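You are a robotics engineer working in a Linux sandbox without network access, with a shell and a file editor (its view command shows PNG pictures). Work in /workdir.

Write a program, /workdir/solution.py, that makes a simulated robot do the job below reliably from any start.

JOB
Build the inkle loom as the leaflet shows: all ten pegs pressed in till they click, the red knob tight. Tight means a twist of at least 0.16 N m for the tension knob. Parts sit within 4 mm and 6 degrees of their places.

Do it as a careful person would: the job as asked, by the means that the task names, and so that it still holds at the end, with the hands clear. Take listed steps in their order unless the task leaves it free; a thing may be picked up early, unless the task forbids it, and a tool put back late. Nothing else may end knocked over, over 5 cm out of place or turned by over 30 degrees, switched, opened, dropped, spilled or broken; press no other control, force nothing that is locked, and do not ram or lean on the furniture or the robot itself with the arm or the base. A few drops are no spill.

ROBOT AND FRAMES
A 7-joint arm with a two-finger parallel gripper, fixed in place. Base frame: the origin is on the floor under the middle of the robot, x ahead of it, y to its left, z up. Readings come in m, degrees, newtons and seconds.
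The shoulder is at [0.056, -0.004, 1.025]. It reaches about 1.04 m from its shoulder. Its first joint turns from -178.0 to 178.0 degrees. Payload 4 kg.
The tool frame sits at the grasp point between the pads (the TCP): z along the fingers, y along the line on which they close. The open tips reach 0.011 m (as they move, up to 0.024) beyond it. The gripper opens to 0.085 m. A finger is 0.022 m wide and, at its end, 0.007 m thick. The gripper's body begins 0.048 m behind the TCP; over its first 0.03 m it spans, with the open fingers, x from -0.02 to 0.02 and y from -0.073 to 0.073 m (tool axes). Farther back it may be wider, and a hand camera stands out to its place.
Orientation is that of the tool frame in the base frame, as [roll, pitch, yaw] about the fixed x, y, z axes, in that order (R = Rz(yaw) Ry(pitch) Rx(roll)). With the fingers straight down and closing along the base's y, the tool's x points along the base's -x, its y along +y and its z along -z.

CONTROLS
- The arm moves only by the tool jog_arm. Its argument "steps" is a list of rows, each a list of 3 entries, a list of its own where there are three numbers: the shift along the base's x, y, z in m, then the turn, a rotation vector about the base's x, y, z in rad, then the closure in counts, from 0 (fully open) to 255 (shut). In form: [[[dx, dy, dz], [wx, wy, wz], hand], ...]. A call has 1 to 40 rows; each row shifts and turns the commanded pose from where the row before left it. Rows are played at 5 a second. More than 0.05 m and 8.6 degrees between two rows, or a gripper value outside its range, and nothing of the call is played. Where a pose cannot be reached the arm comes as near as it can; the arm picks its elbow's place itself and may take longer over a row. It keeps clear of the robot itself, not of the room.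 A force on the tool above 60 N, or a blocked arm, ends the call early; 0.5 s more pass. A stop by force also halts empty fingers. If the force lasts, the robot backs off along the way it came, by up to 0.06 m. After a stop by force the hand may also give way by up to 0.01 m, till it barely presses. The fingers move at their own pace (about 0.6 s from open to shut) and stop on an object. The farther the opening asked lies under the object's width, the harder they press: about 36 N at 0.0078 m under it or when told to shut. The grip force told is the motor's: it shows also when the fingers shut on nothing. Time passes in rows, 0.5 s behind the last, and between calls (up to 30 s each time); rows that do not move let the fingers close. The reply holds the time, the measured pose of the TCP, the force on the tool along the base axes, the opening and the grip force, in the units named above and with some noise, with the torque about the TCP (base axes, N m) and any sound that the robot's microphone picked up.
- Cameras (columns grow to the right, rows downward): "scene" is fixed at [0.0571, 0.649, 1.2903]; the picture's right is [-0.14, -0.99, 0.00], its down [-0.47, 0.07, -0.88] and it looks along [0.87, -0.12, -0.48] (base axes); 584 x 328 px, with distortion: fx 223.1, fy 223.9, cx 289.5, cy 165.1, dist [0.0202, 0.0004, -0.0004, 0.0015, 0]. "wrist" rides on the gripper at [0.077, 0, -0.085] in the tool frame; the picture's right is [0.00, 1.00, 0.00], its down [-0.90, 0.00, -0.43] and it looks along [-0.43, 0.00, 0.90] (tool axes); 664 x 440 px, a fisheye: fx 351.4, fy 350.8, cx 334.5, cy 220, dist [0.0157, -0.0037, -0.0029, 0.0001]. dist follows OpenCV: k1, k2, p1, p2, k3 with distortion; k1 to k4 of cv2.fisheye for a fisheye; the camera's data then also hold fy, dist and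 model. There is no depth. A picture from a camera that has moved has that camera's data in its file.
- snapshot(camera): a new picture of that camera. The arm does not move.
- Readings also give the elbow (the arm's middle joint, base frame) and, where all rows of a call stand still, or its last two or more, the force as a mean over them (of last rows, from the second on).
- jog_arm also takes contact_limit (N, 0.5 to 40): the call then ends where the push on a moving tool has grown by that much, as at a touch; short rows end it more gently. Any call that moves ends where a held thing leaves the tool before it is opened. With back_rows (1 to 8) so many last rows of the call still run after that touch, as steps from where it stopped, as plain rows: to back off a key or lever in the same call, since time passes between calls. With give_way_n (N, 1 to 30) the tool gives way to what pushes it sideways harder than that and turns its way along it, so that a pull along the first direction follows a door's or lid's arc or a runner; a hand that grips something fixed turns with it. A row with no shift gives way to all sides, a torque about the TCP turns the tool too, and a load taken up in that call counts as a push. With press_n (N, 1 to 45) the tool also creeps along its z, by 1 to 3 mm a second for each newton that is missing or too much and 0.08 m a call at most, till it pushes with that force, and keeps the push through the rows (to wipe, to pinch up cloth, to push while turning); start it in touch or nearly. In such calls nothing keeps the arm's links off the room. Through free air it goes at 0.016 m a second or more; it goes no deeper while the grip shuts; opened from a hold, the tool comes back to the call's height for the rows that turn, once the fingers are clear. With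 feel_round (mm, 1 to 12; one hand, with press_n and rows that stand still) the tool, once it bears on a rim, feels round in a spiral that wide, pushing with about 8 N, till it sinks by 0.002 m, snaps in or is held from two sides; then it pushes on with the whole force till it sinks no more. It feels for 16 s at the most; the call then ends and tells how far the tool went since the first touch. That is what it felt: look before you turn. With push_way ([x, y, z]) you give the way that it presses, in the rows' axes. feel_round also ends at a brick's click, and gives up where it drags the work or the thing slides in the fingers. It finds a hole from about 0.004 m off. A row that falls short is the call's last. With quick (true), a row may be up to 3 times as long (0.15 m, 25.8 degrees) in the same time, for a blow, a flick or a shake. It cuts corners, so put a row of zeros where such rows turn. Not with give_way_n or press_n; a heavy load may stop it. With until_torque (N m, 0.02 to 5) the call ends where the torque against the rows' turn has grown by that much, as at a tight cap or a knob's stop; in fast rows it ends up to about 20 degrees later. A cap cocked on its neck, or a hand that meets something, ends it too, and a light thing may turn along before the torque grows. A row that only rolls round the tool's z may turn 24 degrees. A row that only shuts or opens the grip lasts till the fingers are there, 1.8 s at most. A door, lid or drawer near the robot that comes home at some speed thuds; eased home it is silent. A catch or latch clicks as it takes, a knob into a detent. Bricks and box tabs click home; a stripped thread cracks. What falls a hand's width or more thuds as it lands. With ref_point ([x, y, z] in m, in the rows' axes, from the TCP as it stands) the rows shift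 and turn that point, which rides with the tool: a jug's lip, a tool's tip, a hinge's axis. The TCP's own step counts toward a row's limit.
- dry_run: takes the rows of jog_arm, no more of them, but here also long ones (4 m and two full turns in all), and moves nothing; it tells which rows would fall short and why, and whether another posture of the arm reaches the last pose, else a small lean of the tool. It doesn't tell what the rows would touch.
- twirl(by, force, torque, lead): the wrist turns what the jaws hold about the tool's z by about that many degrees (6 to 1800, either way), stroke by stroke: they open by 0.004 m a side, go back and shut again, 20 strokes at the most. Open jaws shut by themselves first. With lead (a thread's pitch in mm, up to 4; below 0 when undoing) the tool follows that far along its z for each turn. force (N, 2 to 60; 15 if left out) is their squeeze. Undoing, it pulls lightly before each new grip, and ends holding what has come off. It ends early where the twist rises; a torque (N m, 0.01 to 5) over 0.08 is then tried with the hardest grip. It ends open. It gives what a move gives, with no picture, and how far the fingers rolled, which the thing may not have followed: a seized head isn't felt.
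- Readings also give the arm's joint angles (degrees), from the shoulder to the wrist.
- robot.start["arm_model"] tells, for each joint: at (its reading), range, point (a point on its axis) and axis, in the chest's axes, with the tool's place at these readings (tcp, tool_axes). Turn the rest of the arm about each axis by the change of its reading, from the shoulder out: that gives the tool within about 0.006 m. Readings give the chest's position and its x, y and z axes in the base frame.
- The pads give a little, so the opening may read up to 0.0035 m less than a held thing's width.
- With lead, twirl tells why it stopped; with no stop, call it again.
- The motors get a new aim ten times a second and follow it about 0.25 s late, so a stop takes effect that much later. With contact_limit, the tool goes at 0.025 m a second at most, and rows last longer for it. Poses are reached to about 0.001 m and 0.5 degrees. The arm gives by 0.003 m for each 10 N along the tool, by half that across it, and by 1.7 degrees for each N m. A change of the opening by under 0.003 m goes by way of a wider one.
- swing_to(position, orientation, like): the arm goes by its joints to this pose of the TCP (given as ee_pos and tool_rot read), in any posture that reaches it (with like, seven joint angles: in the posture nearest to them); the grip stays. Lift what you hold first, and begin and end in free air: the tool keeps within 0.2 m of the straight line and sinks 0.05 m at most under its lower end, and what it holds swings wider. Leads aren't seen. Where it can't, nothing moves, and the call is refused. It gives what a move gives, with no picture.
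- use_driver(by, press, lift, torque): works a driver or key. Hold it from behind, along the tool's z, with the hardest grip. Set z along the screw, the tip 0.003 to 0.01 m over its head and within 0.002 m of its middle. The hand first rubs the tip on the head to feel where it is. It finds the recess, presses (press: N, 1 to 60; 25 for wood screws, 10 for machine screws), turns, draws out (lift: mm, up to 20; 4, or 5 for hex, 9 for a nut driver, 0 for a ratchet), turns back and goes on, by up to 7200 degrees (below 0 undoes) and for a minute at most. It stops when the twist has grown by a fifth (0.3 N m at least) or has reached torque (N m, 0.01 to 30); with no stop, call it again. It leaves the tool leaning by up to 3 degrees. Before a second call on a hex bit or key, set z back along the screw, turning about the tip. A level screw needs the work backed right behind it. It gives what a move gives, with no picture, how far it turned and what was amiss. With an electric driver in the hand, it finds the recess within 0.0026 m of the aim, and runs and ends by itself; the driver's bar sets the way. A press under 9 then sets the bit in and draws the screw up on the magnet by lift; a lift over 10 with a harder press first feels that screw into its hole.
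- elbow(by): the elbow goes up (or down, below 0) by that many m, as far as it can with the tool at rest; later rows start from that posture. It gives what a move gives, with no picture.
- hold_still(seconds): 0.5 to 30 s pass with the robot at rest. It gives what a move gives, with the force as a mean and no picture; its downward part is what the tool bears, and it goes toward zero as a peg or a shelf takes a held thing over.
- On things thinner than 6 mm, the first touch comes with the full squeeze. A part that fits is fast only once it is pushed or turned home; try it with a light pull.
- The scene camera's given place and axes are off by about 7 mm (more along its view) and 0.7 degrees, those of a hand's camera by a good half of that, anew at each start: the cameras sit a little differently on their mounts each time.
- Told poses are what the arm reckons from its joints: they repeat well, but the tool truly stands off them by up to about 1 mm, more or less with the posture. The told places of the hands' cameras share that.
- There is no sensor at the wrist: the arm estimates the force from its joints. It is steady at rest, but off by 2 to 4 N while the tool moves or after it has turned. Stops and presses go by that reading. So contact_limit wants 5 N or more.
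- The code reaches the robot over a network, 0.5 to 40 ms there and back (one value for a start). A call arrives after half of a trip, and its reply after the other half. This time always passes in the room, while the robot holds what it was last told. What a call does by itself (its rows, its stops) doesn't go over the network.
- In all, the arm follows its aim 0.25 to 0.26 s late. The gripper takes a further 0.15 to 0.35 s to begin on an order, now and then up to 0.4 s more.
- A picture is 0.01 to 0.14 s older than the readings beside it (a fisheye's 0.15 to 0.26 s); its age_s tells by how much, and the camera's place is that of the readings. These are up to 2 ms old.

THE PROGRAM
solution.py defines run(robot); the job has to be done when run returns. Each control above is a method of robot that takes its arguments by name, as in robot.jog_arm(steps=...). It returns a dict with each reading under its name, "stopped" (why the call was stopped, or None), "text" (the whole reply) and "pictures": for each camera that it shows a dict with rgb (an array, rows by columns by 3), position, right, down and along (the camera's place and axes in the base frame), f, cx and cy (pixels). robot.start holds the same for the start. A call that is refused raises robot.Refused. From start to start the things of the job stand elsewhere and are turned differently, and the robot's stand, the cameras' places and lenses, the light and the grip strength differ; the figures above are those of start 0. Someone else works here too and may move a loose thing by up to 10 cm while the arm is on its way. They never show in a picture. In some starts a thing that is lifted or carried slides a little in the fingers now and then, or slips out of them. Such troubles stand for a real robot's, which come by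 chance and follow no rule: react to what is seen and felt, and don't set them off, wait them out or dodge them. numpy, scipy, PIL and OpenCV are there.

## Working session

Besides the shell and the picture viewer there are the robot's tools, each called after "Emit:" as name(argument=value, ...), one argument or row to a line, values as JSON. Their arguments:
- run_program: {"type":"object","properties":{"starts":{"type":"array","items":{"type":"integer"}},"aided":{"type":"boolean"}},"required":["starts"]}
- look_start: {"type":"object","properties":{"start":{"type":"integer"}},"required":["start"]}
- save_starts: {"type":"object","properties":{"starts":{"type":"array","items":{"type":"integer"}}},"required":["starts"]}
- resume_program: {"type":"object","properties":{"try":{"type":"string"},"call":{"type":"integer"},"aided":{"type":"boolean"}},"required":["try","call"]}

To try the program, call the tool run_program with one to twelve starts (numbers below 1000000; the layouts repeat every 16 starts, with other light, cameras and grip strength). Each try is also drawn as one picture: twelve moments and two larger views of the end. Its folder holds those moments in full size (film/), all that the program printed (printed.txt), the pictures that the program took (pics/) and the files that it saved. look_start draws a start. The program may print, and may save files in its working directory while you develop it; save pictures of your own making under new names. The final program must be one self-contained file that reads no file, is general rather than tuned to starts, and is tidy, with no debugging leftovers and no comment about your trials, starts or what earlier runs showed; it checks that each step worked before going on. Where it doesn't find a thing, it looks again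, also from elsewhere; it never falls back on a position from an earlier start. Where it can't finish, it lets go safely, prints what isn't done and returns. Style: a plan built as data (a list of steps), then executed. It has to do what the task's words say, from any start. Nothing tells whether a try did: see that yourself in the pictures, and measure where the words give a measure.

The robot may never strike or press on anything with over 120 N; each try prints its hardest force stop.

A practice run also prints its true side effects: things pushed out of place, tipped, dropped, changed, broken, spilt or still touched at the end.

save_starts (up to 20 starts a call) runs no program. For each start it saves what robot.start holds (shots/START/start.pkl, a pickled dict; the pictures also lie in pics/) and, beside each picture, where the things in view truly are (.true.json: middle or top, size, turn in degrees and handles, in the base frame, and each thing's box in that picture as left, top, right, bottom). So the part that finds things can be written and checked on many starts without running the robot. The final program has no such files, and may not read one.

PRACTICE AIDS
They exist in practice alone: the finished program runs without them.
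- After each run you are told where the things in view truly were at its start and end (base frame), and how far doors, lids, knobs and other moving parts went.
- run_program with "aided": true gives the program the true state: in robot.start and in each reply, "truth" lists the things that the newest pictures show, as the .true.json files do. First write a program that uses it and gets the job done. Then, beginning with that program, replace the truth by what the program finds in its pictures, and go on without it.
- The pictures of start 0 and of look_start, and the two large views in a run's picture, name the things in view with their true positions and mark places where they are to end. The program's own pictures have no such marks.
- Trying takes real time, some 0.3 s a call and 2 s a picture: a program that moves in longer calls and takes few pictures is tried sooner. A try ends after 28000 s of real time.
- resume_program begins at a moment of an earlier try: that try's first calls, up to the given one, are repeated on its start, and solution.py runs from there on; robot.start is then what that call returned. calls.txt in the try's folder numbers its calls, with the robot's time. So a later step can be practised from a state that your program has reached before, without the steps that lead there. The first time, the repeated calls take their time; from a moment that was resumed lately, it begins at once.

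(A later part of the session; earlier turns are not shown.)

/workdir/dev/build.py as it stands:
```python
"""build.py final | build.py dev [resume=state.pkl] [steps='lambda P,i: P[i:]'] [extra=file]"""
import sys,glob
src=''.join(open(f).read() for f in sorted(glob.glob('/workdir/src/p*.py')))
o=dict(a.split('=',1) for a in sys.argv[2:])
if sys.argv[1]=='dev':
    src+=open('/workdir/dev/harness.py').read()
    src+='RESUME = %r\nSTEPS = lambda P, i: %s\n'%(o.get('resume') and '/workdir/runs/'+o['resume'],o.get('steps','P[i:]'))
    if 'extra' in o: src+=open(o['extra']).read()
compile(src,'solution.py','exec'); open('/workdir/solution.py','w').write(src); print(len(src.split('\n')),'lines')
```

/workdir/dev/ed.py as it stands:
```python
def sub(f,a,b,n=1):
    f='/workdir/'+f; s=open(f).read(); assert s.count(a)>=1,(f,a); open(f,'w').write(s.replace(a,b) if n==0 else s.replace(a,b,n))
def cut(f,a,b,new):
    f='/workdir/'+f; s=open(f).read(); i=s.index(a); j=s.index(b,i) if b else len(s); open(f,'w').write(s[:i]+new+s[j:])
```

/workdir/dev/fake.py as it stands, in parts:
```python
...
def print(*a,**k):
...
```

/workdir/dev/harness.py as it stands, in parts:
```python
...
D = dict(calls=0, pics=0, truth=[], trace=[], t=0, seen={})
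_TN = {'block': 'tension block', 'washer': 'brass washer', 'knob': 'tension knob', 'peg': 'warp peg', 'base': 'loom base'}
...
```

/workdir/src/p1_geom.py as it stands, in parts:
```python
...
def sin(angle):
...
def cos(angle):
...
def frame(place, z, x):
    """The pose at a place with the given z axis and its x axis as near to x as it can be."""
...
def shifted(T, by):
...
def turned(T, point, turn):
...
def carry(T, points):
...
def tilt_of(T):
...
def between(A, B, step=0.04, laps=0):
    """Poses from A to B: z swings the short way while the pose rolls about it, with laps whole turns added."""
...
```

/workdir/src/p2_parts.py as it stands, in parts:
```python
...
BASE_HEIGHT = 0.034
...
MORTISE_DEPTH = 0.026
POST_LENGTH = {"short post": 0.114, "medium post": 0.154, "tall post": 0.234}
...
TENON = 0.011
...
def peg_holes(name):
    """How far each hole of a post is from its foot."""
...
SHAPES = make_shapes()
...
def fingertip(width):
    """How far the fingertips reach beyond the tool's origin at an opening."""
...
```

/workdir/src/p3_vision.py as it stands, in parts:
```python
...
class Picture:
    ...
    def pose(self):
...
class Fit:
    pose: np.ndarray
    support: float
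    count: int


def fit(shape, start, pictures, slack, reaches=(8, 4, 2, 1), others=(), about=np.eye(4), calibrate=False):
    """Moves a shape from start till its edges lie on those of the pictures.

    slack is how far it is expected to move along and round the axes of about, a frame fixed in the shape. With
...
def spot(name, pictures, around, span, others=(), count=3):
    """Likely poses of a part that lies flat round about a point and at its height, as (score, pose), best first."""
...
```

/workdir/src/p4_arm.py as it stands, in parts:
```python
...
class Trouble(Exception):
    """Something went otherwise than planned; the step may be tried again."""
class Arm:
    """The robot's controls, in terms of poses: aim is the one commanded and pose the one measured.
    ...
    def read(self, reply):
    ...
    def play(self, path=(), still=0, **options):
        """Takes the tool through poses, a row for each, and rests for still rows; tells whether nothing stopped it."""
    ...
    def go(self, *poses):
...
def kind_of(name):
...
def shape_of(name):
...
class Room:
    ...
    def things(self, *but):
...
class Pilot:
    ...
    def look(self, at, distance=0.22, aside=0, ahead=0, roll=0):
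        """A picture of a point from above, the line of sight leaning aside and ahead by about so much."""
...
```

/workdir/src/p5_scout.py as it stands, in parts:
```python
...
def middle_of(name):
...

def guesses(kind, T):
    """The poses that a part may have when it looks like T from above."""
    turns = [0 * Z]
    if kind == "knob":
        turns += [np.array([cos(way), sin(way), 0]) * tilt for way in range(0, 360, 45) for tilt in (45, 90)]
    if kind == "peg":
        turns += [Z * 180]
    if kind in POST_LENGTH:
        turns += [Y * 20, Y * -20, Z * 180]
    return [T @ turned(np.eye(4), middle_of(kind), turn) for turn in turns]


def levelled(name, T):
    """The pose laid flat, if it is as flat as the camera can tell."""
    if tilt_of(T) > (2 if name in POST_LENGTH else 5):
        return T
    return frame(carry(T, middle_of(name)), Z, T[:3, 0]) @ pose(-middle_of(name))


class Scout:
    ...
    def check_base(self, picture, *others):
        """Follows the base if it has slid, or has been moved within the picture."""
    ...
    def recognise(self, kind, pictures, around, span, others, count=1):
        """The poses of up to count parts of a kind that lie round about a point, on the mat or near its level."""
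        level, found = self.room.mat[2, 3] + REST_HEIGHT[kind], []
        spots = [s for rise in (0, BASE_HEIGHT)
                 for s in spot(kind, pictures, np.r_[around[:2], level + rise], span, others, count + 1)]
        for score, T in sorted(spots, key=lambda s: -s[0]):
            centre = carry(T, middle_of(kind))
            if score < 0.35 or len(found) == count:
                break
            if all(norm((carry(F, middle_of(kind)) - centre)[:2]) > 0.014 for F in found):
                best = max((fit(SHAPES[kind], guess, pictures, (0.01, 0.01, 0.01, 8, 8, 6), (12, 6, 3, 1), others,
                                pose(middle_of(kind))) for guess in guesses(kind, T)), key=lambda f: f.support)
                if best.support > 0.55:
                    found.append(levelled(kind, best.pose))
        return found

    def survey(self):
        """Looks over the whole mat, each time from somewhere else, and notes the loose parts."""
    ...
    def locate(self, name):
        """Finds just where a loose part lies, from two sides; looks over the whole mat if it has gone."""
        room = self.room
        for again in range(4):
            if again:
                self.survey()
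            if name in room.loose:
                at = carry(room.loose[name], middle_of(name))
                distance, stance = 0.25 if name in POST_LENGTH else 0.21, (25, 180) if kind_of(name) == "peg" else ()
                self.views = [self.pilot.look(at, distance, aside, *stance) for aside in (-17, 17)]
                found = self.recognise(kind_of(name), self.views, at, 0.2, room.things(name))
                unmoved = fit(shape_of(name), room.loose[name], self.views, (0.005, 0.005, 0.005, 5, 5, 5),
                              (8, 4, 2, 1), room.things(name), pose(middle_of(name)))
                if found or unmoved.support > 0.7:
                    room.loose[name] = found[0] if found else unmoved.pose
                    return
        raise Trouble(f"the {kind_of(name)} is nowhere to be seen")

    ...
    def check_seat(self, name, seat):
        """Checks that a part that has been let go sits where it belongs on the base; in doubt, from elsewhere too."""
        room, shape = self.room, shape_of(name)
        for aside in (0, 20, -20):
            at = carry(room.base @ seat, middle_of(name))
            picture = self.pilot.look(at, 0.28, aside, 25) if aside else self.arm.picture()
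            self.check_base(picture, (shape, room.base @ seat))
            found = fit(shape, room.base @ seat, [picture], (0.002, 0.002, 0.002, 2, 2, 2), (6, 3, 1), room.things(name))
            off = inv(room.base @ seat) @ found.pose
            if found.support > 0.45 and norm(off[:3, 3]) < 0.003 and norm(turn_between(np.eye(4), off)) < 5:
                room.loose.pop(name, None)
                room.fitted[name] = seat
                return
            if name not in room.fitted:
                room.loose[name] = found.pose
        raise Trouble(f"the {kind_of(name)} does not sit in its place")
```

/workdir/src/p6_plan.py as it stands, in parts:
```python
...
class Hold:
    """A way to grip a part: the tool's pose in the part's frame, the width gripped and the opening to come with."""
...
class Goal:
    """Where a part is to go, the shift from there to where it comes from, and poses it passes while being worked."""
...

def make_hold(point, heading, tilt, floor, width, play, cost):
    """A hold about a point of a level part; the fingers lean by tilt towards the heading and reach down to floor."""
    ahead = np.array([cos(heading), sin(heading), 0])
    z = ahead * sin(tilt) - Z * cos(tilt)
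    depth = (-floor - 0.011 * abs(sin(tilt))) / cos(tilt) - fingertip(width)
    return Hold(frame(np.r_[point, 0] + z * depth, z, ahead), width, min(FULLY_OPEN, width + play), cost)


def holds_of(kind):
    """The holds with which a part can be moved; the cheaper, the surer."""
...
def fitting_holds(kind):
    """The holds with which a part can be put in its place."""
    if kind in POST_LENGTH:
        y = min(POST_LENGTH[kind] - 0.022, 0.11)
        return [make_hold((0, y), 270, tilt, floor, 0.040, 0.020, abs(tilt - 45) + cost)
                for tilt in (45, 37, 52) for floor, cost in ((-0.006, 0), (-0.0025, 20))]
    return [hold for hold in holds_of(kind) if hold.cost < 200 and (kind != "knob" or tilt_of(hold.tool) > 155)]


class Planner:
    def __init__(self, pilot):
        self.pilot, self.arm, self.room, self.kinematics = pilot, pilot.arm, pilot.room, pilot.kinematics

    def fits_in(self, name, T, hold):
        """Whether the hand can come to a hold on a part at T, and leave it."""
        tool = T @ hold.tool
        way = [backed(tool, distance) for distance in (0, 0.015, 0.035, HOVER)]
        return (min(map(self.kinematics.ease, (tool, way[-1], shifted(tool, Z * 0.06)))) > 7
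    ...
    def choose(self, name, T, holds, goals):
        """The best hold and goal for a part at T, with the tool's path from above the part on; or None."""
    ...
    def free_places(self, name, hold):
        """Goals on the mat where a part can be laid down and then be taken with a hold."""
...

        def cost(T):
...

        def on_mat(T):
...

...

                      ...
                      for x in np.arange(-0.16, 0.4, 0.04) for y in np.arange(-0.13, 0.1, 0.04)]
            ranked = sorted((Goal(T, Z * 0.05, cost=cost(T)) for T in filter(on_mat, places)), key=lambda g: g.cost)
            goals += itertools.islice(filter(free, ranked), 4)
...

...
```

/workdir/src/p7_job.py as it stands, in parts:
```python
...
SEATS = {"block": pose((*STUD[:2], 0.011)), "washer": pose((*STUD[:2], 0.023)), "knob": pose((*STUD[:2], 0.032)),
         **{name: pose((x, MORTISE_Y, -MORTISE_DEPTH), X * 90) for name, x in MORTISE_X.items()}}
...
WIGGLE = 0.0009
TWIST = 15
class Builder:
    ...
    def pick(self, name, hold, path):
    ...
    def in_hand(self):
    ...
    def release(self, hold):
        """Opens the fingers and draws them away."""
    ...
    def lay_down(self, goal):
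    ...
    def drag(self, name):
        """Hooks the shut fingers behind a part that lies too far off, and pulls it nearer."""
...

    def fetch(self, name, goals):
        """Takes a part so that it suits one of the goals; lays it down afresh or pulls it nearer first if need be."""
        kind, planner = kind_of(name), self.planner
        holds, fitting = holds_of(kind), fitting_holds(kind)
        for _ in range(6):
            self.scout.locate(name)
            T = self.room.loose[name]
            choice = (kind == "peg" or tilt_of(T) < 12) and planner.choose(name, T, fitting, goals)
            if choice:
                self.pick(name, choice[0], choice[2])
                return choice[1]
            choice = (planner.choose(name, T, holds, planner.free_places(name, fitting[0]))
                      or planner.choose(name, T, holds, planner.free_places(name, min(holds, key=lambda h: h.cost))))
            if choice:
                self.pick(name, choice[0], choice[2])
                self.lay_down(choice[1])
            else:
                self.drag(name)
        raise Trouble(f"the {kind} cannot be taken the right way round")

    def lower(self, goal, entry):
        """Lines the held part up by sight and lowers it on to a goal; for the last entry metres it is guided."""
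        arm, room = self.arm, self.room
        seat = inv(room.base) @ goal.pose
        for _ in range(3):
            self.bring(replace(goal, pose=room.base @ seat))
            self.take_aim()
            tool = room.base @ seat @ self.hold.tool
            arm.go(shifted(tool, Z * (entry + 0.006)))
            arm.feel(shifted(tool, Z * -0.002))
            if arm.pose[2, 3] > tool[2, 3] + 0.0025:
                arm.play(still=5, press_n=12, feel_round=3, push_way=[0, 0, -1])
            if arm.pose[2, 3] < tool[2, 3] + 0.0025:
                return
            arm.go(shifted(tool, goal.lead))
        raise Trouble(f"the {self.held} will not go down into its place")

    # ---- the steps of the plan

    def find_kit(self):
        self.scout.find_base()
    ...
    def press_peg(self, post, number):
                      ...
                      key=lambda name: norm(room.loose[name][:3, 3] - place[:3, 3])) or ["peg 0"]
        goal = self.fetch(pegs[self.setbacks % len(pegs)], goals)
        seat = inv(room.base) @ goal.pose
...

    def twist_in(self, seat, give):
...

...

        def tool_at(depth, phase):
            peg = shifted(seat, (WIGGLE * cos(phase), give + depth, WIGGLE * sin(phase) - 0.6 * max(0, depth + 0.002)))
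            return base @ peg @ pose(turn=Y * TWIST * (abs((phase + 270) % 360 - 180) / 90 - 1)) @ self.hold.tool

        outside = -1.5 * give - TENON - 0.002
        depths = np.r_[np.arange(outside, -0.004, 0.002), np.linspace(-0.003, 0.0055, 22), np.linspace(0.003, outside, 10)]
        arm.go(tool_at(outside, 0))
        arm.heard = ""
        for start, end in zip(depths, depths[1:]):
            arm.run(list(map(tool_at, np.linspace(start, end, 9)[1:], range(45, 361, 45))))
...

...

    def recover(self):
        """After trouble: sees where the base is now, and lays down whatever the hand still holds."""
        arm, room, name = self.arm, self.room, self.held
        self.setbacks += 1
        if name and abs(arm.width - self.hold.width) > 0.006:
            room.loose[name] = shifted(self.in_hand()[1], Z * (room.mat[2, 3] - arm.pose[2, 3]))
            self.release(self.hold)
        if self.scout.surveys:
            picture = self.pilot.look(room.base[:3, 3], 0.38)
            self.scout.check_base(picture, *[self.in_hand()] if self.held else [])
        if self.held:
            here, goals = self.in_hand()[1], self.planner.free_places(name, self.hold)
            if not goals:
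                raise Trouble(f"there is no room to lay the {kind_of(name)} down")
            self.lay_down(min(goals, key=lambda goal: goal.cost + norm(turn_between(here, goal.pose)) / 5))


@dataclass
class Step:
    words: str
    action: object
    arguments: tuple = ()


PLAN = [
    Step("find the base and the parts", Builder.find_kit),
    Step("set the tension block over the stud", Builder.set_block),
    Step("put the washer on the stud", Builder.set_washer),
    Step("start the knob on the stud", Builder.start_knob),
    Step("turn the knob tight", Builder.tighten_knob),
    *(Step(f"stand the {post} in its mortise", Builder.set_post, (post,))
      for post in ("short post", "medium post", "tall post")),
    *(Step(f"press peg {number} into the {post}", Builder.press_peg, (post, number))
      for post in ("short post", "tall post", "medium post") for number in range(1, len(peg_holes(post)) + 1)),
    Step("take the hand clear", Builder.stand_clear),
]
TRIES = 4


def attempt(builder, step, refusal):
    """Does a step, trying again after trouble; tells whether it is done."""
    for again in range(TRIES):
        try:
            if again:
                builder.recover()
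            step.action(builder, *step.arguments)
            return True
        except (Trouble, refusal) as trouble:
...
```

```bash
cd /workdir && for f in runs/*/log.txt; do grep -n -B3 "left the tool" $f | grep -v TROUBLE | grep -E "^[0-9]+[-:] +c[0-9]+" | sed "s|^|$(dirname $f | cut -c6-) |" | cut -c1-125; done | head -60; grep -h TROUBLE runs/0[12]*/log.txt runs/031*/log.txt | cut -d' ' -f4- | cut -c1-60 | sort | uniq -c | sort -rn
```

```text
022_start26 118-    c87 t130.2  feel<pick n6 {'contact_limit': 6} [ 58.8 511.2 772. ] F [-0.4  0.6 -0.6] w51.1 q [  47   39  
022_start26 119-    c88 t131.8  grip<pick n1  [ 58.9 511.5 772.3] F [-0.3  0.7 -0.8] w31.3 q [  47   39   -1  129  -31  -16 -
022_start26 120-    c89 t132.8  pick<pick n2  [ 59.  511.3 832.3] F [-0.1  0.9 -1.9] w31.3 q [  57   29   12  127  -38   -2 -
022_start26 121:    c90 t134.8  try_route<travel n9  [157.1 602.  829.2] F [ 2.1 -0.9 -1. ] w0.0 q [  59   48   32   82  -12 
022_start26 374-    c307 t430.3  feel<pick n6 {'contact_limit': 6} [502.3 655.6 775.9] F [-0.8 -0.6  0.3] w60.5 q [ -5  61 -1
022_start26 375-    c308 t432.2  grip<pick n1  [502.3 655.7 776. ] F [-1.  -0.3  0.6] w40.0 q [ -5  61 -19  84 -33  -8  52]  
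022_start26 376-    c309 t433.1  pick<pick n2  [502.1 655.6 835.9] F [-1.3 -0.4 -1.7] w40.0 q [ -1  53 -12  84 -37  -1  49]  
022_start26 377:    c310 t435.8  try_route<travel n27  [407.4 679.1 973. ] F [-1.3  1.4  0.5] w0.0 q [ 21  37  15  85 -50  20
026_start26 281-    c624 t1002.9  twist<twist_in n8  [200.3 709.  999.9] F [-1.1 -0.4 -1.3] w14.4 q [  45   49   40   48  -35
026_start26 282-    c625 t1005.2  twist<twist_in n8  [200.9 710.6 999.1] F [-0.5  0.9 -1.4] w14.4 q [  45   49   42   47  -36
026_start26 283-    c626 t1007.4  twist<twist_in n8  [200.5 712.2 998.2] F [-1.9 -0.2 -1.1] w14.4 q [  44   50   41   46  -36
026_start26 284:    c627 t1008.4  twist<twist_in n8  [205.  712.3 999.7] F [ 0.7 -0.3 -2.1] w0.0 q [  37   52   36   41  -42 
032_start51 55-    c240 t328.0  set_post<attempt n1  [215.5 550.4 808.6] F [-1.8  5.9  6.5] w40.1 q [-26  64 -60 127 -31 -36 
032_start51 58:    c241 t329.9  try_route<travel n20  [245.2 540.6 866.9] F [ 0.2  1.3 -0.1] w0.0 q [-15  38 -42 123 -36 -14 
     12 the knob does not sit in its place
      9 the peg lies where it cannot be taken
      7 the peg will not click in
      5 the short post does not stand as it did
      5 the base is not where it was
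      4 the knob does not come tight
      3 the peg has shifted in the fingers
      3 the fingers did not get round the block
      1 the fingers did not get round the peg
      1 the fingers did not get round the medium post
      1 a move was cut short (stopped in row 8: the held thing left 
      1 a move was cut short (stopped in row 11: the held thing left
```

```bash
cd /workdir && grep -A14 "c90 t134.8" runs/022_start26/log.txt | cut -c1-200 | grep -v '^    c[0-9]* .*try_route<travel n[0-9] ' | head -16; echo; grep -A32 "c310 t435.8" runs/022_start26/log.txt | cut -c1-200 | grep -E 'c310|TROUBLE|recognise|err|pick ' | head; echo; grep -h "check_hold" runs/0[23]*/log.txt | python3 -c "
import sys,re,numpy as np
for l in sys.stdin:
    m=re.search(r'moved \[(.*?)\] \[(.*?)\]',l); a=np.array(m[1].split(),float); b=np.array(m[2].split(),float)
    if np.linalg.norm(a)>2.5 or np.linalg.norm(b)>3: print(l[:150].rstrip())
"
```

```text
TROUBLE c90 p23 a move was cut short (stopped in row 8: the held thing left the tool; the commanded pose is now the measured one)
start the knob on the stud: a move was cut short (stopped in row 8: the held thing left the tool; the commanded pose is now the measured one)
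    c91 t136.2  grip<release n1  [155.6 602.7 829.5] F [ 0.3  0.2 -0.8] w50.8 q [  59   48   32   82  -12   50 -120]   
    c92 t137.1  release<let_go n2  [137.4 600.5 897.9] F [-0.1 -0.3 -0.2] w50.8 q [  62   43   34   79  -10   59 -122]   
    c93 t141.1  try_route<travel n16  [124.  577.6 907. ] F [0.3 0.3 1.1] w85.3 q [ 58  28  14 107  33  28 -37]   
    pic 24 off [-2.7  1.   0.9] 0.06
    pic 25 off [-1.6  0.1  0.3] 0.30
  recognise#141 knob [24, 25] 1 of 1 cpu 0.7
       [-135.4 -175.7  -24. ]  err [ 0.  -0.5  0.1] yaw -0.0/111 tilt 0.0/0
  pick knob tilt 20 w 0.031 cost 40
    pic 26 off [-1.2  0.9  0.3] 0.28
  fit#143 confirm knob [24, 25, 26] sup 0.83 n305 moved [0.  0.2 0.1] [-0.4 -0.2  0. ] err [ 0.  -0.3  0.2] yaw 0.0/111 tilt 0.4/0

    c310 t435.8  try_route<travel n27  [407.4 679.1 973. ] F [-1.3  1.4  0.5] w0.0 q [ 21  37  15  85 -50  20   7] thud stopped in row 11: the held thing left the tool; the commanded pose is now the m
TROUBLE c310 p57 a move was cut short (stopped in row 11: the held thing left the tool; the commanded pose is now the measured one)
  recognise#221 short post [58, 59] 1 of 1 cpu 0.6
       [255.8 -21.  -26.3]  err [ 0.1  1.2 -0.3] yaw 97.3/97 tilt 0.0/0
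  pick short post tilt 52 w 0.04 cost 7
  fit#223 confirm short post [58, 59, 60] sup 0.89 n671 moved [ 0.3 -0.2 -0.6] [-0.3  0.4 -0. ] err [ 0.3  1.  -0.9] yaw 97.3/97 tilt 0.6/0
  fit#224 confirm short post [60] sup 0.89 n218 moved [ 0.  -0.1  0. ] [-0. -0. -0.] err [ 0.4  0.8 -0.8] yaw 97.2/97 tilt 0.0/0
    c322 t450.5  pick<pick n2  [464.4 648.7 787.1] F [-0.6  0.6  1.6] w60.1 q [ -2  59 -21  96 -26 -30  37]   
    c323 t452.2  feel<pick n6 {'contact_limit': 6} [474.8 663.1 772.8] F [ 0.1 -0.5  0.9] w60.1 q [ -1  62 -20  91 -27 -28  37]   
    c324 t454.1  grip<pick n1  [475.  662.9 774. ] F [-0.4 -0.4  1.8] w40.0 q [ -1  62 -20  92 -26 -28  37]   

  fit#215 check_hold short post [65] sup 0.78 n174 moved [-0.1 -0.5 -3.3] [-0.   0.  -0.2] err [ 0.1 -1.2 -1.3] yaw -44.6/-45 tilt 89.9/90
  fit#82 check_hold short post [14] sup 0.73 n173 moved [-0.1  0.7 -2.7] [-1.6  0.  -0.2] err [ 1.  -1.4 -1.2] yaw -45.0/-45 tilt 88.3/90
  fit#94 check_hold short post [18] sup 0.81 n173 moved [ 0.1  0.6 -2.6] [-1.5 -0.   0.1] err [-0.3 -1.5 -1.6] yaw -45.2/-45 tilt 88.3/90
  fit#122 check_hold medium post [27] sup 0.82 n218 moved [ 0.  -1.6 -2. ] [-0.2 -0.   0. ] err [ 0.1 -1.  -1.3] yaw -44.8/-45 tilt 89.9/90
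  fit#257 check_hold peg [77] sup 0.85 n61 moved [ 0.1 -1.   0.4] [ 3.9 -0.   0.1] err [0.6 0.3 0.8] yaw -45.4/-45 tilt 4.0/95
  fit#82 check_hold block [15] sup 0.85 n255 moved [ 0.2  0.2 -1.6] [-0.1 -3.8 -0.1] err [-1.8  0.2 -0.9] yaw -45.2/-45 tilt 3.9/3
  fit#79 check_hold block [14] sup 0.80 n234 moved [0.2 1.8 1.8] [ 2.3 -0.   0.3] err [1.1 1.3 1. ] yaw -44.4/-45 tilt 2.2/0
  fit#346 check_hold peg [91] sup 0.41 n58 moved [-0.  -3.2 -1.4] [0.5 0.  0. ] err [ 0.  -3.1 -0.7] yaw -45.9/-46 tilt 1.4/97
  fit#260 check_hold tall post [67] sup 0.82 n208 moved [-0.2  2.7 -2. ] [-1.5  0.  -0.1] err [-0.7  3.  -1. ] yaw -45.4/-46 tilt 88.4/90
  fit#91 check_hold block [19] sup 0.81 n262 moved [ 0.8  0.  -1. ] [-0.  -3.3  0. ] err [-0.5  0.1 -0. ] yaw -44.7/-45 tilt 3.3/0
```

```bash
cd /workdir && cat > tmp/e.py <<'EOF'
exec(open('dev/ed.py').read())
f='src/p7_job.py'
cut(f,'        def tool_at(depth, phase):','        arm.go(tool_at(outside, 0))','''        def tool_at(depth, phase):
            wiggle = np.interp(depth, (-0.009, -0.006), (2 * WIGGLE, WIGGLE))
            peg = shifted(seat, (wiggle * cos(phase), give + depth, wiggle * sin(phase) - 0.6 * max(0, depth + 0.002)))
            return base @ peg @ pose(turn=Y * TWIST * (abs((phase + 270) % 360 - 180) / 90 - 1)) @ self.hold.tool

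        outside = -1.5 * give - TENON - 0.002
        depths = np.r_[np.arange(outside, -0.0135, 0.002), -0.012, -0.0107, -0.0093, -0.0075, -0.005,
                       np.linspace(-0.003, 0.0055, 22), np.linspace(0.003, outside, 10)]
''')
sub(f,'''        if name and abs(arm.width - self.hold.width) > 0.006:
''','''        lost = name and abs(arm.width - self.hold.width) > 0.006
        if lost:
''')
sub(f,'''        if self.held:
            here, goals''','''        if lost and name in SEATS:
            with suppress(Trouble):
                self.scout.check_seat(name, SEATS[name])
        if self.held:
            here, goals''')
cut(f,'@dataclass\nclass Step','TRIES = 4','''@dataclass
class Step:
    """One step of the plan; if it fits a part, it is done once that part sits in its place."""
    words: str
    action: object
    arguments: tuple = ()
    part: str = None


PLAN = [
    Step("find the base and the parts", Builder.find_kit),
    Step("set the tension block over the stud", Builder.set_block, part="block"),
    Step("put the washer on the stud", Builder.set_washer, part="washer"),
    Step("start the knob on the stud", Builder.start_knob, part="knob"),
    Step("turn the knob tight", Builder.tighten_knob),
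    *(Step(f"stand the {post} in its mortise", Builder.set_post, (post,), post)
      for post in ("short post", "medium post", "tall post")),
    *(Step(f"press peg {number} into the {post}", Builder.press_peg, (post, number))
      for post in ("short post", "tall post", "medium post") for number in range(1, len(peg_holes(post)) + 1)),
    Step("take the hand clear", Builder.stand_clear),
]
''')
sub(f,'''            step.action(builder, *step.arguments)
''','''            if step.part not in builder.room.fitted:
                step.action(builder, *step.arguments)
''')
sub('src/p5_scout.py','''            if name not in room.fitted:
                room.loose[name] = found.pose''','''            if found.support > 0.45 and name not in room.fitted:
                room.loose[name] = found.pose''')
EOF
python3 tmp/e.py && cat > tmp/x_drop.py <<'EOF'
import random
_rng=random.Random(); _armed={}
_bring=Builder.bring; _armrun=Arm.run
def bring(self,goal):
    key=D['step']
    if key not in _armed and goal.lead[2]!=0.05 or (key not in _armed and self.held=='block'):
        _rng.seed(str((key,SEED,self.room.mat[0,3].round(3)))); _armed[key]=_rng.random()<CHANCE(key)
    try: _bring(self,goal)
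    finally:
        if key in _armed: _armed[key]=False
def armrun(self,path):
    if not _armed.get(D.get('step')): return _armrun(self,path)
    k=_rng.randint(1,len(path)); full=between(self.aim,path[0])+path[1:]
    if k>2: self.play(full[:k-2])
    self.opening=min(0.085,self.width+0.03); self.play(full[max(k-2,0):k+1],still=2); self.opening=0; self.play(still=5)
    r=self.robot.snapshot(camera='scene'); b=D['builder']; c=self.pose[:3,3]
    print('DROP',b.held,'row',k,'of',len(path),'from',carry(inv(b.room.base),c)*1000,self.heard[-8:],[(carry(inv(b.room.base),t['centre'])*1000,round(t['yaw']+45),t['tilt']) for t in r['truth'] if t['name']==_TN.get(kind_of(b.held),b.held) and (kind_of(b.held)!='peg' or abs(t['yaw']+45)>2 or not any(abs(t['centre'][2]-z)<0.002 for z in (0.763,0.813,0.853,0.893,0.933,0.973)))])
    raise Trouble('forced drop')
Builder.bring=bring; Arm.run=armrun
_attempt2=attempt
def attempt(builder,step,refusal):
    ok=_attempt2(builder,step,refusal)
    if not ok: print('FAILED STEP',step.words)
    return ok or 'peg' in step.words or 'mortise' in step.words
SEED=1; CHANCE=lambda k: 1 if k<8 else 0.6
EOF
python3 dev/build.py dev steps='P[:4]+P[5:]' extra=tmp/x_drop.py
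```

```text
1669 lines
```

Emit:
run_program(
  starts=[61,66,69,71],
  aided=true,
)

```text
start 61: the program ran to its end; ended at 298 s after 195 calls; force stops 0; side effects: none; picture: runs/033_start61/film.png
truly, at the start (base frame, m): short post middle [0.754, -0.009, 0.758], turned -45.0 degrees; tall post middle [0.899, -0.069, 0.758], turned -45.0 degrees; medium post middle [0.82, -0.046, 0.758], turned -45.0 degrees; tension block middle [0.418, 0.193, 0.762], turned 27.0 degrees; brass washer middle [0.569, 0.131, 0.76], turned -45.0 degrees; warp peg middle [0.294, 0.421, 0.763], turned -45.0 degrees; warp peg middle [0.323, 0.392, 0.763], turned -45.0 degrees; warp peg middle [0.353, 0.362, 0.763], turned -45.0 degrees; warp peg middle [0.383, 0.332, 0.763], turned -45.0 degrees; warp peg middle [0.412, 0.302, 0.763], turned -45.0 degrees; warp peg middle [0.386, 0.513, 0.763], turned -45.0 degrees; warp peg middle [0.415, 0.483, 0.763], turned -45.0 degrees; warp peg middle [0.445, 0.454, 0.763], turned -45.0 degrees; warp peg middle [0.475, 0.424, 0.763], turned -45.0 degrees; warp peg middle [0.504, 0.394, 0.763], turned -45.0 degrees; tension knob middle [0.714, 0.055, 0.759], turned 28.0 degrees
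truly, at the end (base frame, m): short post middle [0.754, -0.009, 0.758], turned -45.0 degrees; tall post middle [0.899, -0.069, 0.758], turned -45.0 degrees; medium post middle [0.82, -0.046, 0.758], turned -45.0 degrees; tension block middle [0.66, 0.197, 0.797], turned -85.0 degrees; brass washer middle [0.569, 0.131, 0.76], turned -45.0 degrees; warp peg middle [0.294, 0.421, 0.763], turned -45.0 degrees; warp peg middle [0.323, 0.392, 0.763], turned -45.0 degrees; warp peg middle [0.353, 0.362, 0.763], turned -45.0 degrees; warp peg middle [0.383, 0.332, 0.763], turned -45.0 degrees; warp peg middle [0.412, 0.302, 0.763], turned -45.0 degrees; warp peg middle [0.386, 0.513, 0.763], turned -45.0 degrees; warp peg middle [0.415, 0.483, 0.763], turned -45.0 degrees; warp peg middle [0.445, 0.454, 0.763], turned -45.0 degrees; warp peg middle [0.475, 0.424, 0.763], turned -45.0 degrees; warp peg middle [0.504, 0.394, 0.763], turned -45.0 degrees; tension knob middle [0.714, 0.055, 0.759], turned 28.0 degrees
TROUBLE c50 p15 forced drop
TROUBLE c63 p19 the block does not sit in its place
TROUBLE c84 p26 the block lies where it cannot be taken
TROUBLE c138 p44 the block is nowhere to be seen
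TROUBLE c192 p62 the block is nowhere to be seen
Not done: set the tension block over the stud; put the washer on the stud; start the knob on the stud; stand the short post in its mortise; stand the medium post in its m
END t 298.1 calls 195 pics 63 cpu 111

start 66: the program ran to its end; ended at 308 s after 187 calls; force stops 0; side effects: none; picture: runs/033_start66/film.png
truly, at the start (base frame, m): short post middle [0.633, -0.09, 0.758], turned -140.0 degrees; tall post middle [0.939, -0.14, 0.758], turned -56.0 degrees; medium post middle [0.747, -0.101, 0.758], turned -139.0 degrees; tension block middle [0.498, 0.122, 0.762], turned 45.0 degrees; brass washer middle [0.569, 0.06, 0.76], turned -45.0 degrees; warp peg middle [0.294, 0.35, 0.763], turned -45.0 degrees; warp peg middle [0.324, 0.321, 0.763], turned -45.0 degrees; warp peg middle [0.353, 0.291, 0.763], turned -45.0 degrees; warp peg middle [0.383, 0.261, 0.763], turned -45.0 degrees; warp peg middle [0.413, 0.232, 0.763], turned -45.0 degrees; warp peg middle [0.386, 0.442, 0.763], turned -45.0 degrees; warp peg middle [0.415, 0.413, 0.763], turned -45.0 degrees; warp peg middle [0.445, 0.383, 0.763], turned -45.0 degrees; warp peg middle [0.475, 0.353, 0.763], turned -45.0 degrees; warp peg middle [0.505, 0.323, 0.763], turned -45.0 degrees; tension knob middle [0.525, 0.018, 0.759], turned -154.0 degrees
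truly, at the end (base frame, m): short post middle [0.632, -0.09, 0.758], turned -140.0 degrees; tall post middle [0.939, -0.14, 0.758], turned -56.0 degrees; medium post middle [0.747, -0.101, 0.758], turned -139.0 degrees; tension block middle [0.625, 0.149, 0.832], turned 10.0 degrees; brass washer middle [0.569, 0.06, 0.76], turned -45.0 degrees; warp peg middle [0.294, 0.35, 0.763], turned -45.0 degrees; warp peg middle [0.324, 0.321, 0.763], turned -45.0 degrees; warp peg middle [0.353, 0.291, 0.763], turned -45.0 degrees; warp peg middle [0.383, 0.261, 0.763], turned -45.0 degrees; warp peg middle [0.413, 0.232, 0.763], turned -45.0 degrees; warp peg middle [0.386, 0.442, 0.763], turned -45.0 degrees; warp peg middle [0.415, 0.413, 0.763], turned -45.0 degrees; warp peg middle [0.445, 0.383, 0.763], turned -45.0 degrees; warp peg middle [0.475, 0.353, 0.763], turned -45.0 degrees; warp peg middle [0.505, 0.323, 0.763], turned -45.0 degrees; tension knob middle [0.525, 0.018, 0.759], turned -154.0 degrees
TROUBLE c50 p15 the fingers did not get round the block
TROUBLE c72 p20 forced drop
TROUBLE c85 p24 the block does not sit in its place
TROUBLE c136 p41 the block is nowhere to be seen
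TROUBLE c184 p57 the block is nowhere to be seen
Not done: set the tension block over the stud; put the washer on the stud; start the knob on the stud; stand the short post in its mortise; stand the medium post in its m
END t 307.8 calls 187 pics 58 cpu 110

start 69: the program ran to its end; ended at 342 s after 219 calls; force stops 0; side effects: none; picture: runs/033_start69/film.png
truly, at the start (base frame, m): short post middle [0.637, 0.025, 0.758], turned 114.0 degrees; tall post middle [0.862, -0.104, 0.758], turned 99.0 degrees; medium post middle [0.784, -0.01, 0.758], turned -45.0 degrees; tension block middle [0.458, 0.227, 0.762], turned 33.0 degrees; brass washer middle [0.534, 0.166, 0.76], turned -45.0 degrees; warp peg middle [0.258, 0.457, 0.763], turned -45.0 degrees; warp peg middle [0.288, 0.427, 0.763], turned -45.0 degrees; warp peg middle [0.318, 0.397, 0.763], turned -45.0 degrees; warp peg middle [0.347, 0.367, 0.763], turned -45.0 degrees; warp peg middle [0.377, 0.338, 0.763], turned -45.0 degrees; warp peg middle [0.35, 0.548, 0.763], turned -45.0 degrees; warp peg middle [0.38, 0.519, 0.763], turned -45.0 degrees; warp peg middle [0.41, 0.489, 0.763], turned -45.0 degrees; warp peg middle [0.439, 0.459, 0.763], turned -45.0 degrees; warp peg middle [0.469, 0.43, 0.763], turned -45.0 degrees; tension knob middle [0.535, 0.044, 0.748], turned -8.0 degrees
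truly, at the end (base frame, m): short post middle [0.637, 0.025, 0.758], turned 114.0 degrees; tall post middle [0.862, -0.104, 0.758], turned 99.0 degrees; medium post middle [0.784, -0.01, 0.758], turned -45.0 degrees; tension block middle [0.655, 0.245, 0.8], turned -58.0 degrees; brass washer middle [0.534, 0.166, 0.76], turned -45.0 degrees; warp peg middle [0.288, 0.427, 0.763], turned -45.0 degrees; warp peg middle [0.318, 0.397, 0.763], turned -45.0 degrees; warp peg middle [0.347, 0.367, 0.763], turned -45.0 degrees; warp peg middle [0.377, 0.338, 0.763], turned -45.0 degrees; warp peg middle [0.35, 0.548, 0.763], turned -45.0 degrees; warp peg middle [0.38, 0.519, 0.763], turned -45.0 degrees; warp peg middle [0.41, 0.489, 0.763], turned -45.0 degrees; warp peg middle [0.439, 0.459, 0.763], turned -45.0 degrees; warp peg middle [0.469, 0.43, 0.763], turned -45.0 degrees; tension knob middle [0.535, 0.044, 0.748], turned -8.0 degrees; loom base middle [0.633, 0.28, 0.784], turned -45.0 degrees
TROUBLE c50 p15 forced drop
TROUBLE c63 p19 the block does not sit in its place
TROUBLE c120 p38 the block is nowhere to be seen
TROUBLE c168 p54 the block is nowhere to be seen
TROUBLE c216 p70 the block is nowhere to be seen
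Not done: set the tension block over the stud; put the washer on the stud; start the knob on the stud; stand the short post in its mortise; stand the medium post in its m
END t 341.7 calls 219 pics 71 cpu 135

start 71: the program ran to its end; ended at 292 s after 196 calls; force stops 0; side effects: none; picture: runs/033_start71/film.png
truly, at the start (base frame, m): short post middle [0.719, 0.026, 0.758], turned -45.0 degrees; tall post middle [0.864, -0.034, 0.758], turned -45.0 degrees; medium post middle [0.784, -0.01, 0.758], turned -45.0 degrees; tension block middle [0.442, 0.237, 0.762], turned 73.0 degrees; brass washer middle [0.534, 0.166, 0.76], turned -45.0 degrees; warp peg middle [0.258, 0.457, 0.763], turned -45.0 degrees; warp peg middle [0.288, 0.427, 0.763], turned -45.0 degrees; warp peg middle [0.318, 0.397, 0.763], turned -45.0 degrees; warp peg middle [0.347, 0.367, 0.763], turned -45.0 degrees; warp peg middle [0.377, 0.338, 0.763], turned -45.0 degrees; warp peg middle [0.35, 0.548, 0.763], turned -45.0 degrees; warp peg middle [0.38, 0.519, 0.763], turned -45.0 degrees; warp peg middle [0.41, 0.489, 0.763], turned -45.0 degrees; warp peg middle [0.439, 0.459, 0.763], turned -45.0 degrees; warp peg middle [0.469, 0.43, 0.763], turned -45.0 degrees; tension knob middle [0.511, 0.084, 0.754], turned 110.0 degrees
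truly, at the end (base frame, m): short post middle [0.719, 0.026, 0.758], turned -45.0 degrees; tall post middle [0.864, -0.034, 0.758], turned -45.0 degrees; medium post middle [0.784, -0.01, 0.758], turned -45.0 degrees; tension block middle [0.657, 0.239, 0.797], turned 134.0 degrees; brass washer middle [0.605, 0.207, 0.752], turned 1.0 degrees; warp peg middle [0.258, 0.457, 0.763], turned -45.0 degrees; warp peg middle [0.288, 0.427, 0.763], turned -45.0 degrees; warp peg middle [0.318, 0.397, 0.763], turned -45.0 degrees; warp peg middle [0.347, 0.367, 0.763], turned -45.0 degrees; warp peg middle [0.377, 0.338, 0.763], turned -45.0 degrees; warp peg middle [0.35, 0.548, 0.763], turned -45.0 degrees; warp peg middle [0.38, 0.519, 0.763], turned -45.0 degrees; warp peg middle [0.41, 0.489, 0.763], turned -45.0 degrees; warp peg middle [0.439, 0.459, 0.763], turned -45.0 degrees; warp peg middle [0.469, 0.43, 0.763], turned -45.0 degrees; tension knob middle [0.511, 0.084, 0.754], turned 110.0 degrees
TROUBLE c52 p15 forced drop
TROUBLE c65 p19 the block does not sit in its place
TROUBLE c111 p29 forced drop
TROUBLE c124 p33 the washer does not sit in its place
TROUBLE c145 p40 the washer lies where it cannot be taken
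TROUBLE c169 p48 the washer lies where it cannot be taken
TROUBLE c193 p56 the washer lies where it cannot be taken
Not done: put the washer on the stud; start the knob on the stud; stand the short post in its mortise; stand the medium post in its mortise; stand the tall post in its mo
END t 291.8 calls 196 pics 57 cpu 67
```

```bash
cd /workdir; for d in runs/033_*; do echo "== $d"; grep -E '^(DROP|FAILED|TROUBLE)' $d/log.txt | grep -v 'forced drop' | sed 's/array//g; s/  */ /g' | cut -c1-170; done; python3 tmp/tw.py 033 | grep -v strokes
```

```text
== runs/033_start61
DROP block row 11 of 11 from [42.9 19.9 76.7] [(([ 27.4, -39.9, 11.8]), -40, 5)]
TROUBLE c63 p19 the block does not sit in its place
TROUBLE c84 p26 the block lies where it cannot be taken
TROUBLE c138 p44 the block is nowhere to be seen
TROUBLE c192 p62 the block is nowhere to be seen
FAILED STEP set the tension block over the stud
== runs/033_start66
TROUBLE c50 p15 the fingers did not get round the block
DROP block row 7 of 14 from [ -8.4 -31.2 87.6] [(([-21.6, -49.8, 45.4]), 48, 90)]
TROUBLE c85 p24 the block does not sit in its place
TROUBLE c136 p41 the block is nowhere to be seen
TROUBLE c184 p57 the block is nowhere to be seen
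FAILED STEP set the tension block over the stud
== runs/033_start69
DROP block row 12 of 12 from [42.3 20. 77.5] [(([39.5, -8.3, 15.5]), -13, 0)]
TROUBLE c63 p19 the block does not sit in its place
TROUBLE c120 p38 the block is nowhere to be seen
TROUBLE c168 p54 the block is nowhere to be seen
TROUBLE c216 p70 the block is nowhere to be seen
FAILED STEP set the tension block over the stud
== runs/033_start71
DROP block row 7 of 17 from [-48.7 -88.6 87.4] thud [(([-147.7, -90.7, -22.5]), 73, 180)]
TROUBLE c65 p19 the block does not sit in its place
DROP washer row 4 of 5 from [46.2 21.1 65.1] thud [(([ 32.7, -69.3, -32.4]), 46, 180)]
TROUBLE c124 p33 the washer does not sit in its place
TROUBLE c145 p40 the washer lies where it cannot be taken
TROUBLE c169 p48 the washer lies where it cannot be taken
TROUBLE c193 p56 the washer lies where it cannot be taken
FAILED STEP put the washer on the stud
/033_start61 
/033_start66 
/033_start69 
/033_start71 
```

```bash
cd /workdir && cat > tmp/e.py <<'EOF'
exec(open('dev/ed.py').read())
f='src/p3_vision.py'
sub(f,'''    support: float
    count: int
''','''    support: float
    count: int

    def merit(self):
        """Edges that were found speak for the pose, and those that were not against it."""
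        return self.count * (self.support - 0.5)
''')
f='src/p5_scout.py'
cut(f,'def guesses(','def levelled(','''def guesses(kind, T):
    """The poses that a part may have when it looks like T from above."""
    turns = [0 * Z]
    if kind == "knob":
        turns += [np.array([cos(way), sin(way), 0]) * tilt for way in range(0, 360, 45) for tilt in (45, 90)]
    if kind == "peg":
        turns += [Z * 180]
    if kind == "block" or kind in POST_LENGTH:
        turns += [Y * 20, Y * -20, Z * 180, Y * 180, X * 180]
    return [T @ turned(np.eye(4), middle_of(kind) * (kind != "block"), turn) for turn in turns]


''')
cut(f,'        spots = [s for rise in (0, BASE_HEIGHT)','        for score, T in sorted(spots','''        above_base = [(shape, T) for shape, T in others if shape is not SHAPES["base"]]
        spots = [s for rise, hiding in ((0, others), (BASE_HEIGHT, above_base))
                 for s in spot(kind, pictures, np.r_[around[:2], level + rise], span, hiding, count + 1)]
''')
sub(f,'for guess in guesses(kind, T)), key=lambda f: f.support)','for guess in guesses(kind, T)), key=Fit.merit)')
cut(f,'                found = self.recognise(kind_of(name), self.views','        raise Trouble(f"the {kind_of(name)} is nowhere','''                places = self.recognise(kind_of(name), self.views, at, 0.2, room.things(name)) + [room.loose[name]]
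                best = max((fit(shape_of(name), T, self.views, (0.005, 0.005, 0.005, 5, 5, 5), (8, 4, 2, 1),
                                room.things(name), pose(middle_of(name))) for T in places), key=Fit.merit)
                if best.support > 0.55:
                    room.loose[name] = levelled(name, best.pose)
                    return
''')
f='src/p6_plan.py'
cut(f,'''        return [make_hold((0, y), 270, tilt, floor, 0.040, 0.020, abs(tilt - 45) + cost)''','''    return [hold for hold in holds_of(kind) if hold.cost < 200''','''        from_above = [Hold(frame(Y * (POST_LENGTH[kind] - 0.033 + fingertip(0.040)), -Y, Z * way), 0.040, 0.060, 100)
                      for way in (1, -1)]
        return from_above + [make_hold((0, y), 270, tilt, floor, 0.040, 0.020, abs(tilt - 45) + cost)
                             for tilt in (45, 37, 52) for floor, cost in ((-0.006, 0), (-0.0025, 20))]
''')
sub(f,'''class Planner:''','''def overturned(holds):
    """The same holds on a post that lies on its face."""
    return [replace(hold, tool=pose(turn=Y * 180) @ hold.tool) for hold in holds]


class Planner:''')
f='src/p7_job.py'
cut(f,'    def fetch(self, name, goals):','    def lower(self','''    def fetch(self, name, goals):
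        """Takes a part so that it suits one of the goals; lays it down afresh or pulls it nearer first if need be."""
        kind, planner = kind_of(name), self.planner
        holds, fitting = holds_of(kind), fitting_holds(kind)
        for _ in range(6):
            self.scout.locate(name)
            T = self.room.loose[name]
            fit_to_use = kind == "peg" or kind in POST_LENGTH or tilt_of(T) < 12
            choice = fit_to_use and planner.choose(name, T, fitting, goals)
            if choice:
                self.pick(name, choice[0], choice[2])
                return choice[1]
            if kind in POST_LENGTH and tilt_of(T) > 135:
                self.stand_backwards(name)
            elif not self.lay_out_afresh(name, holds, [min(fitting, key=cost_of), min(holds, key=cost_of)]):
                self.drag(name)
        raise Trouble(f"the {kind} cannot be taken the right way round")

    def lay_out_afresh(self, name, holds, next_holds, over=np.eye(4)):
        """Moves a part to where it can be taken with one of the next holds; tells whether there was a way."""
        for hold in next_holds:
            goals = [replace(goal, pose=goal.pose @ over) for goal in self.planner.free_places(name, hold)]
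            choice = self.planner.choose(name, self.room.loose[name], holds, goals)
            if choice:
                self.pick(name, choice[0], choice[2])
                self.lay_down(choice[1])
                return True
        return False

    def stand_backwards(self, name):
        """Stands a post that lies on its face in its mortise, back to front; from there it can be turned round."""
        over, fitting = pose(turn=Y * 180), fitting_holds(name)
        goal = Goal(self.room.base @ SEATS[name] @ over, Z * 0.045)
        choice = self.planner.choose(name, self.room.loose[name], overturned(fitting), [goal])
        if choice:
            self.pick(name, choice[0], choice[2])
            self.lower(goal, MORTISE_DEPTH)
            self.room.loose[name] = self.in_hand()[1]
            self.release(self.hold)
        elif not self.lay_out_afresh(name, overturned(holds_of(name)), [min(fitting, key=cost_of)], over):
            self.drag(name)

''')
sub('src/p6_plan.py','def make_hold(','''def cost_of(choice):
    return choice.cost


def make_hold(''')
sub('src/p6_plan.py','key=lambda g: g.cost)','key=cost_of)')
sub(f,'pegs[self.setbacks % len(pegs)]','pegs[self.setbacks // 2 % len(pegs)]')
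cut(f,'    def recover(self):','        if self.held:\n            here, goals','''    def recover(self):
        """After trouble: sees where the base is now, and lays down what the hand holds or looks for what it lost."""
        arm, room, name = self.arm, self.room, self.held
        self.setbacks += 1
        lost = name and abs(arm.width - self.hold.width) > 0.006
        if lost:
            self.release(self.hold)
        if self.scout.surveys:
            picture = self.pilot.look(room.base[:3, 3], 0.38)
            self.scout.check_base(picture, *[self.in_hand()] if self.held else [])
        if lost and name in SEATS:
            with suppress(Trouble):
                self.scout.check_seat(name, SEATS[name])
        if lost:
            self.scout.survey()
''')
sub(f,'''    for again in range(TRIES):
        try:
            if again:''','''    builder.setbacks = 0
    for again in range(TRIES):
        try:
            if again:''')
sub(f,'TRIES = 4','TRIES = 5')
EOF
python3 tmp/e.py; sed -i 's/self.width+0.03/self.width+0.008/' tmp/x_drop.py; grep -n "arm.go(shifted(grasp, Z \* 0.06))" src/p7_job.py; cp tmp/x_drop.py tmp/x_drop_peg.py; echo 'CHANCE=lambda k: k>=8' >> tmp/x_drop_peg.py; python3 dev/build.py dev steps='P[:1]+P[5:8]' extra=tmp/x_drop.py
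```

```text
41:        arm.go(shifted(grasp, Z * 0.06))
1709 lines
```

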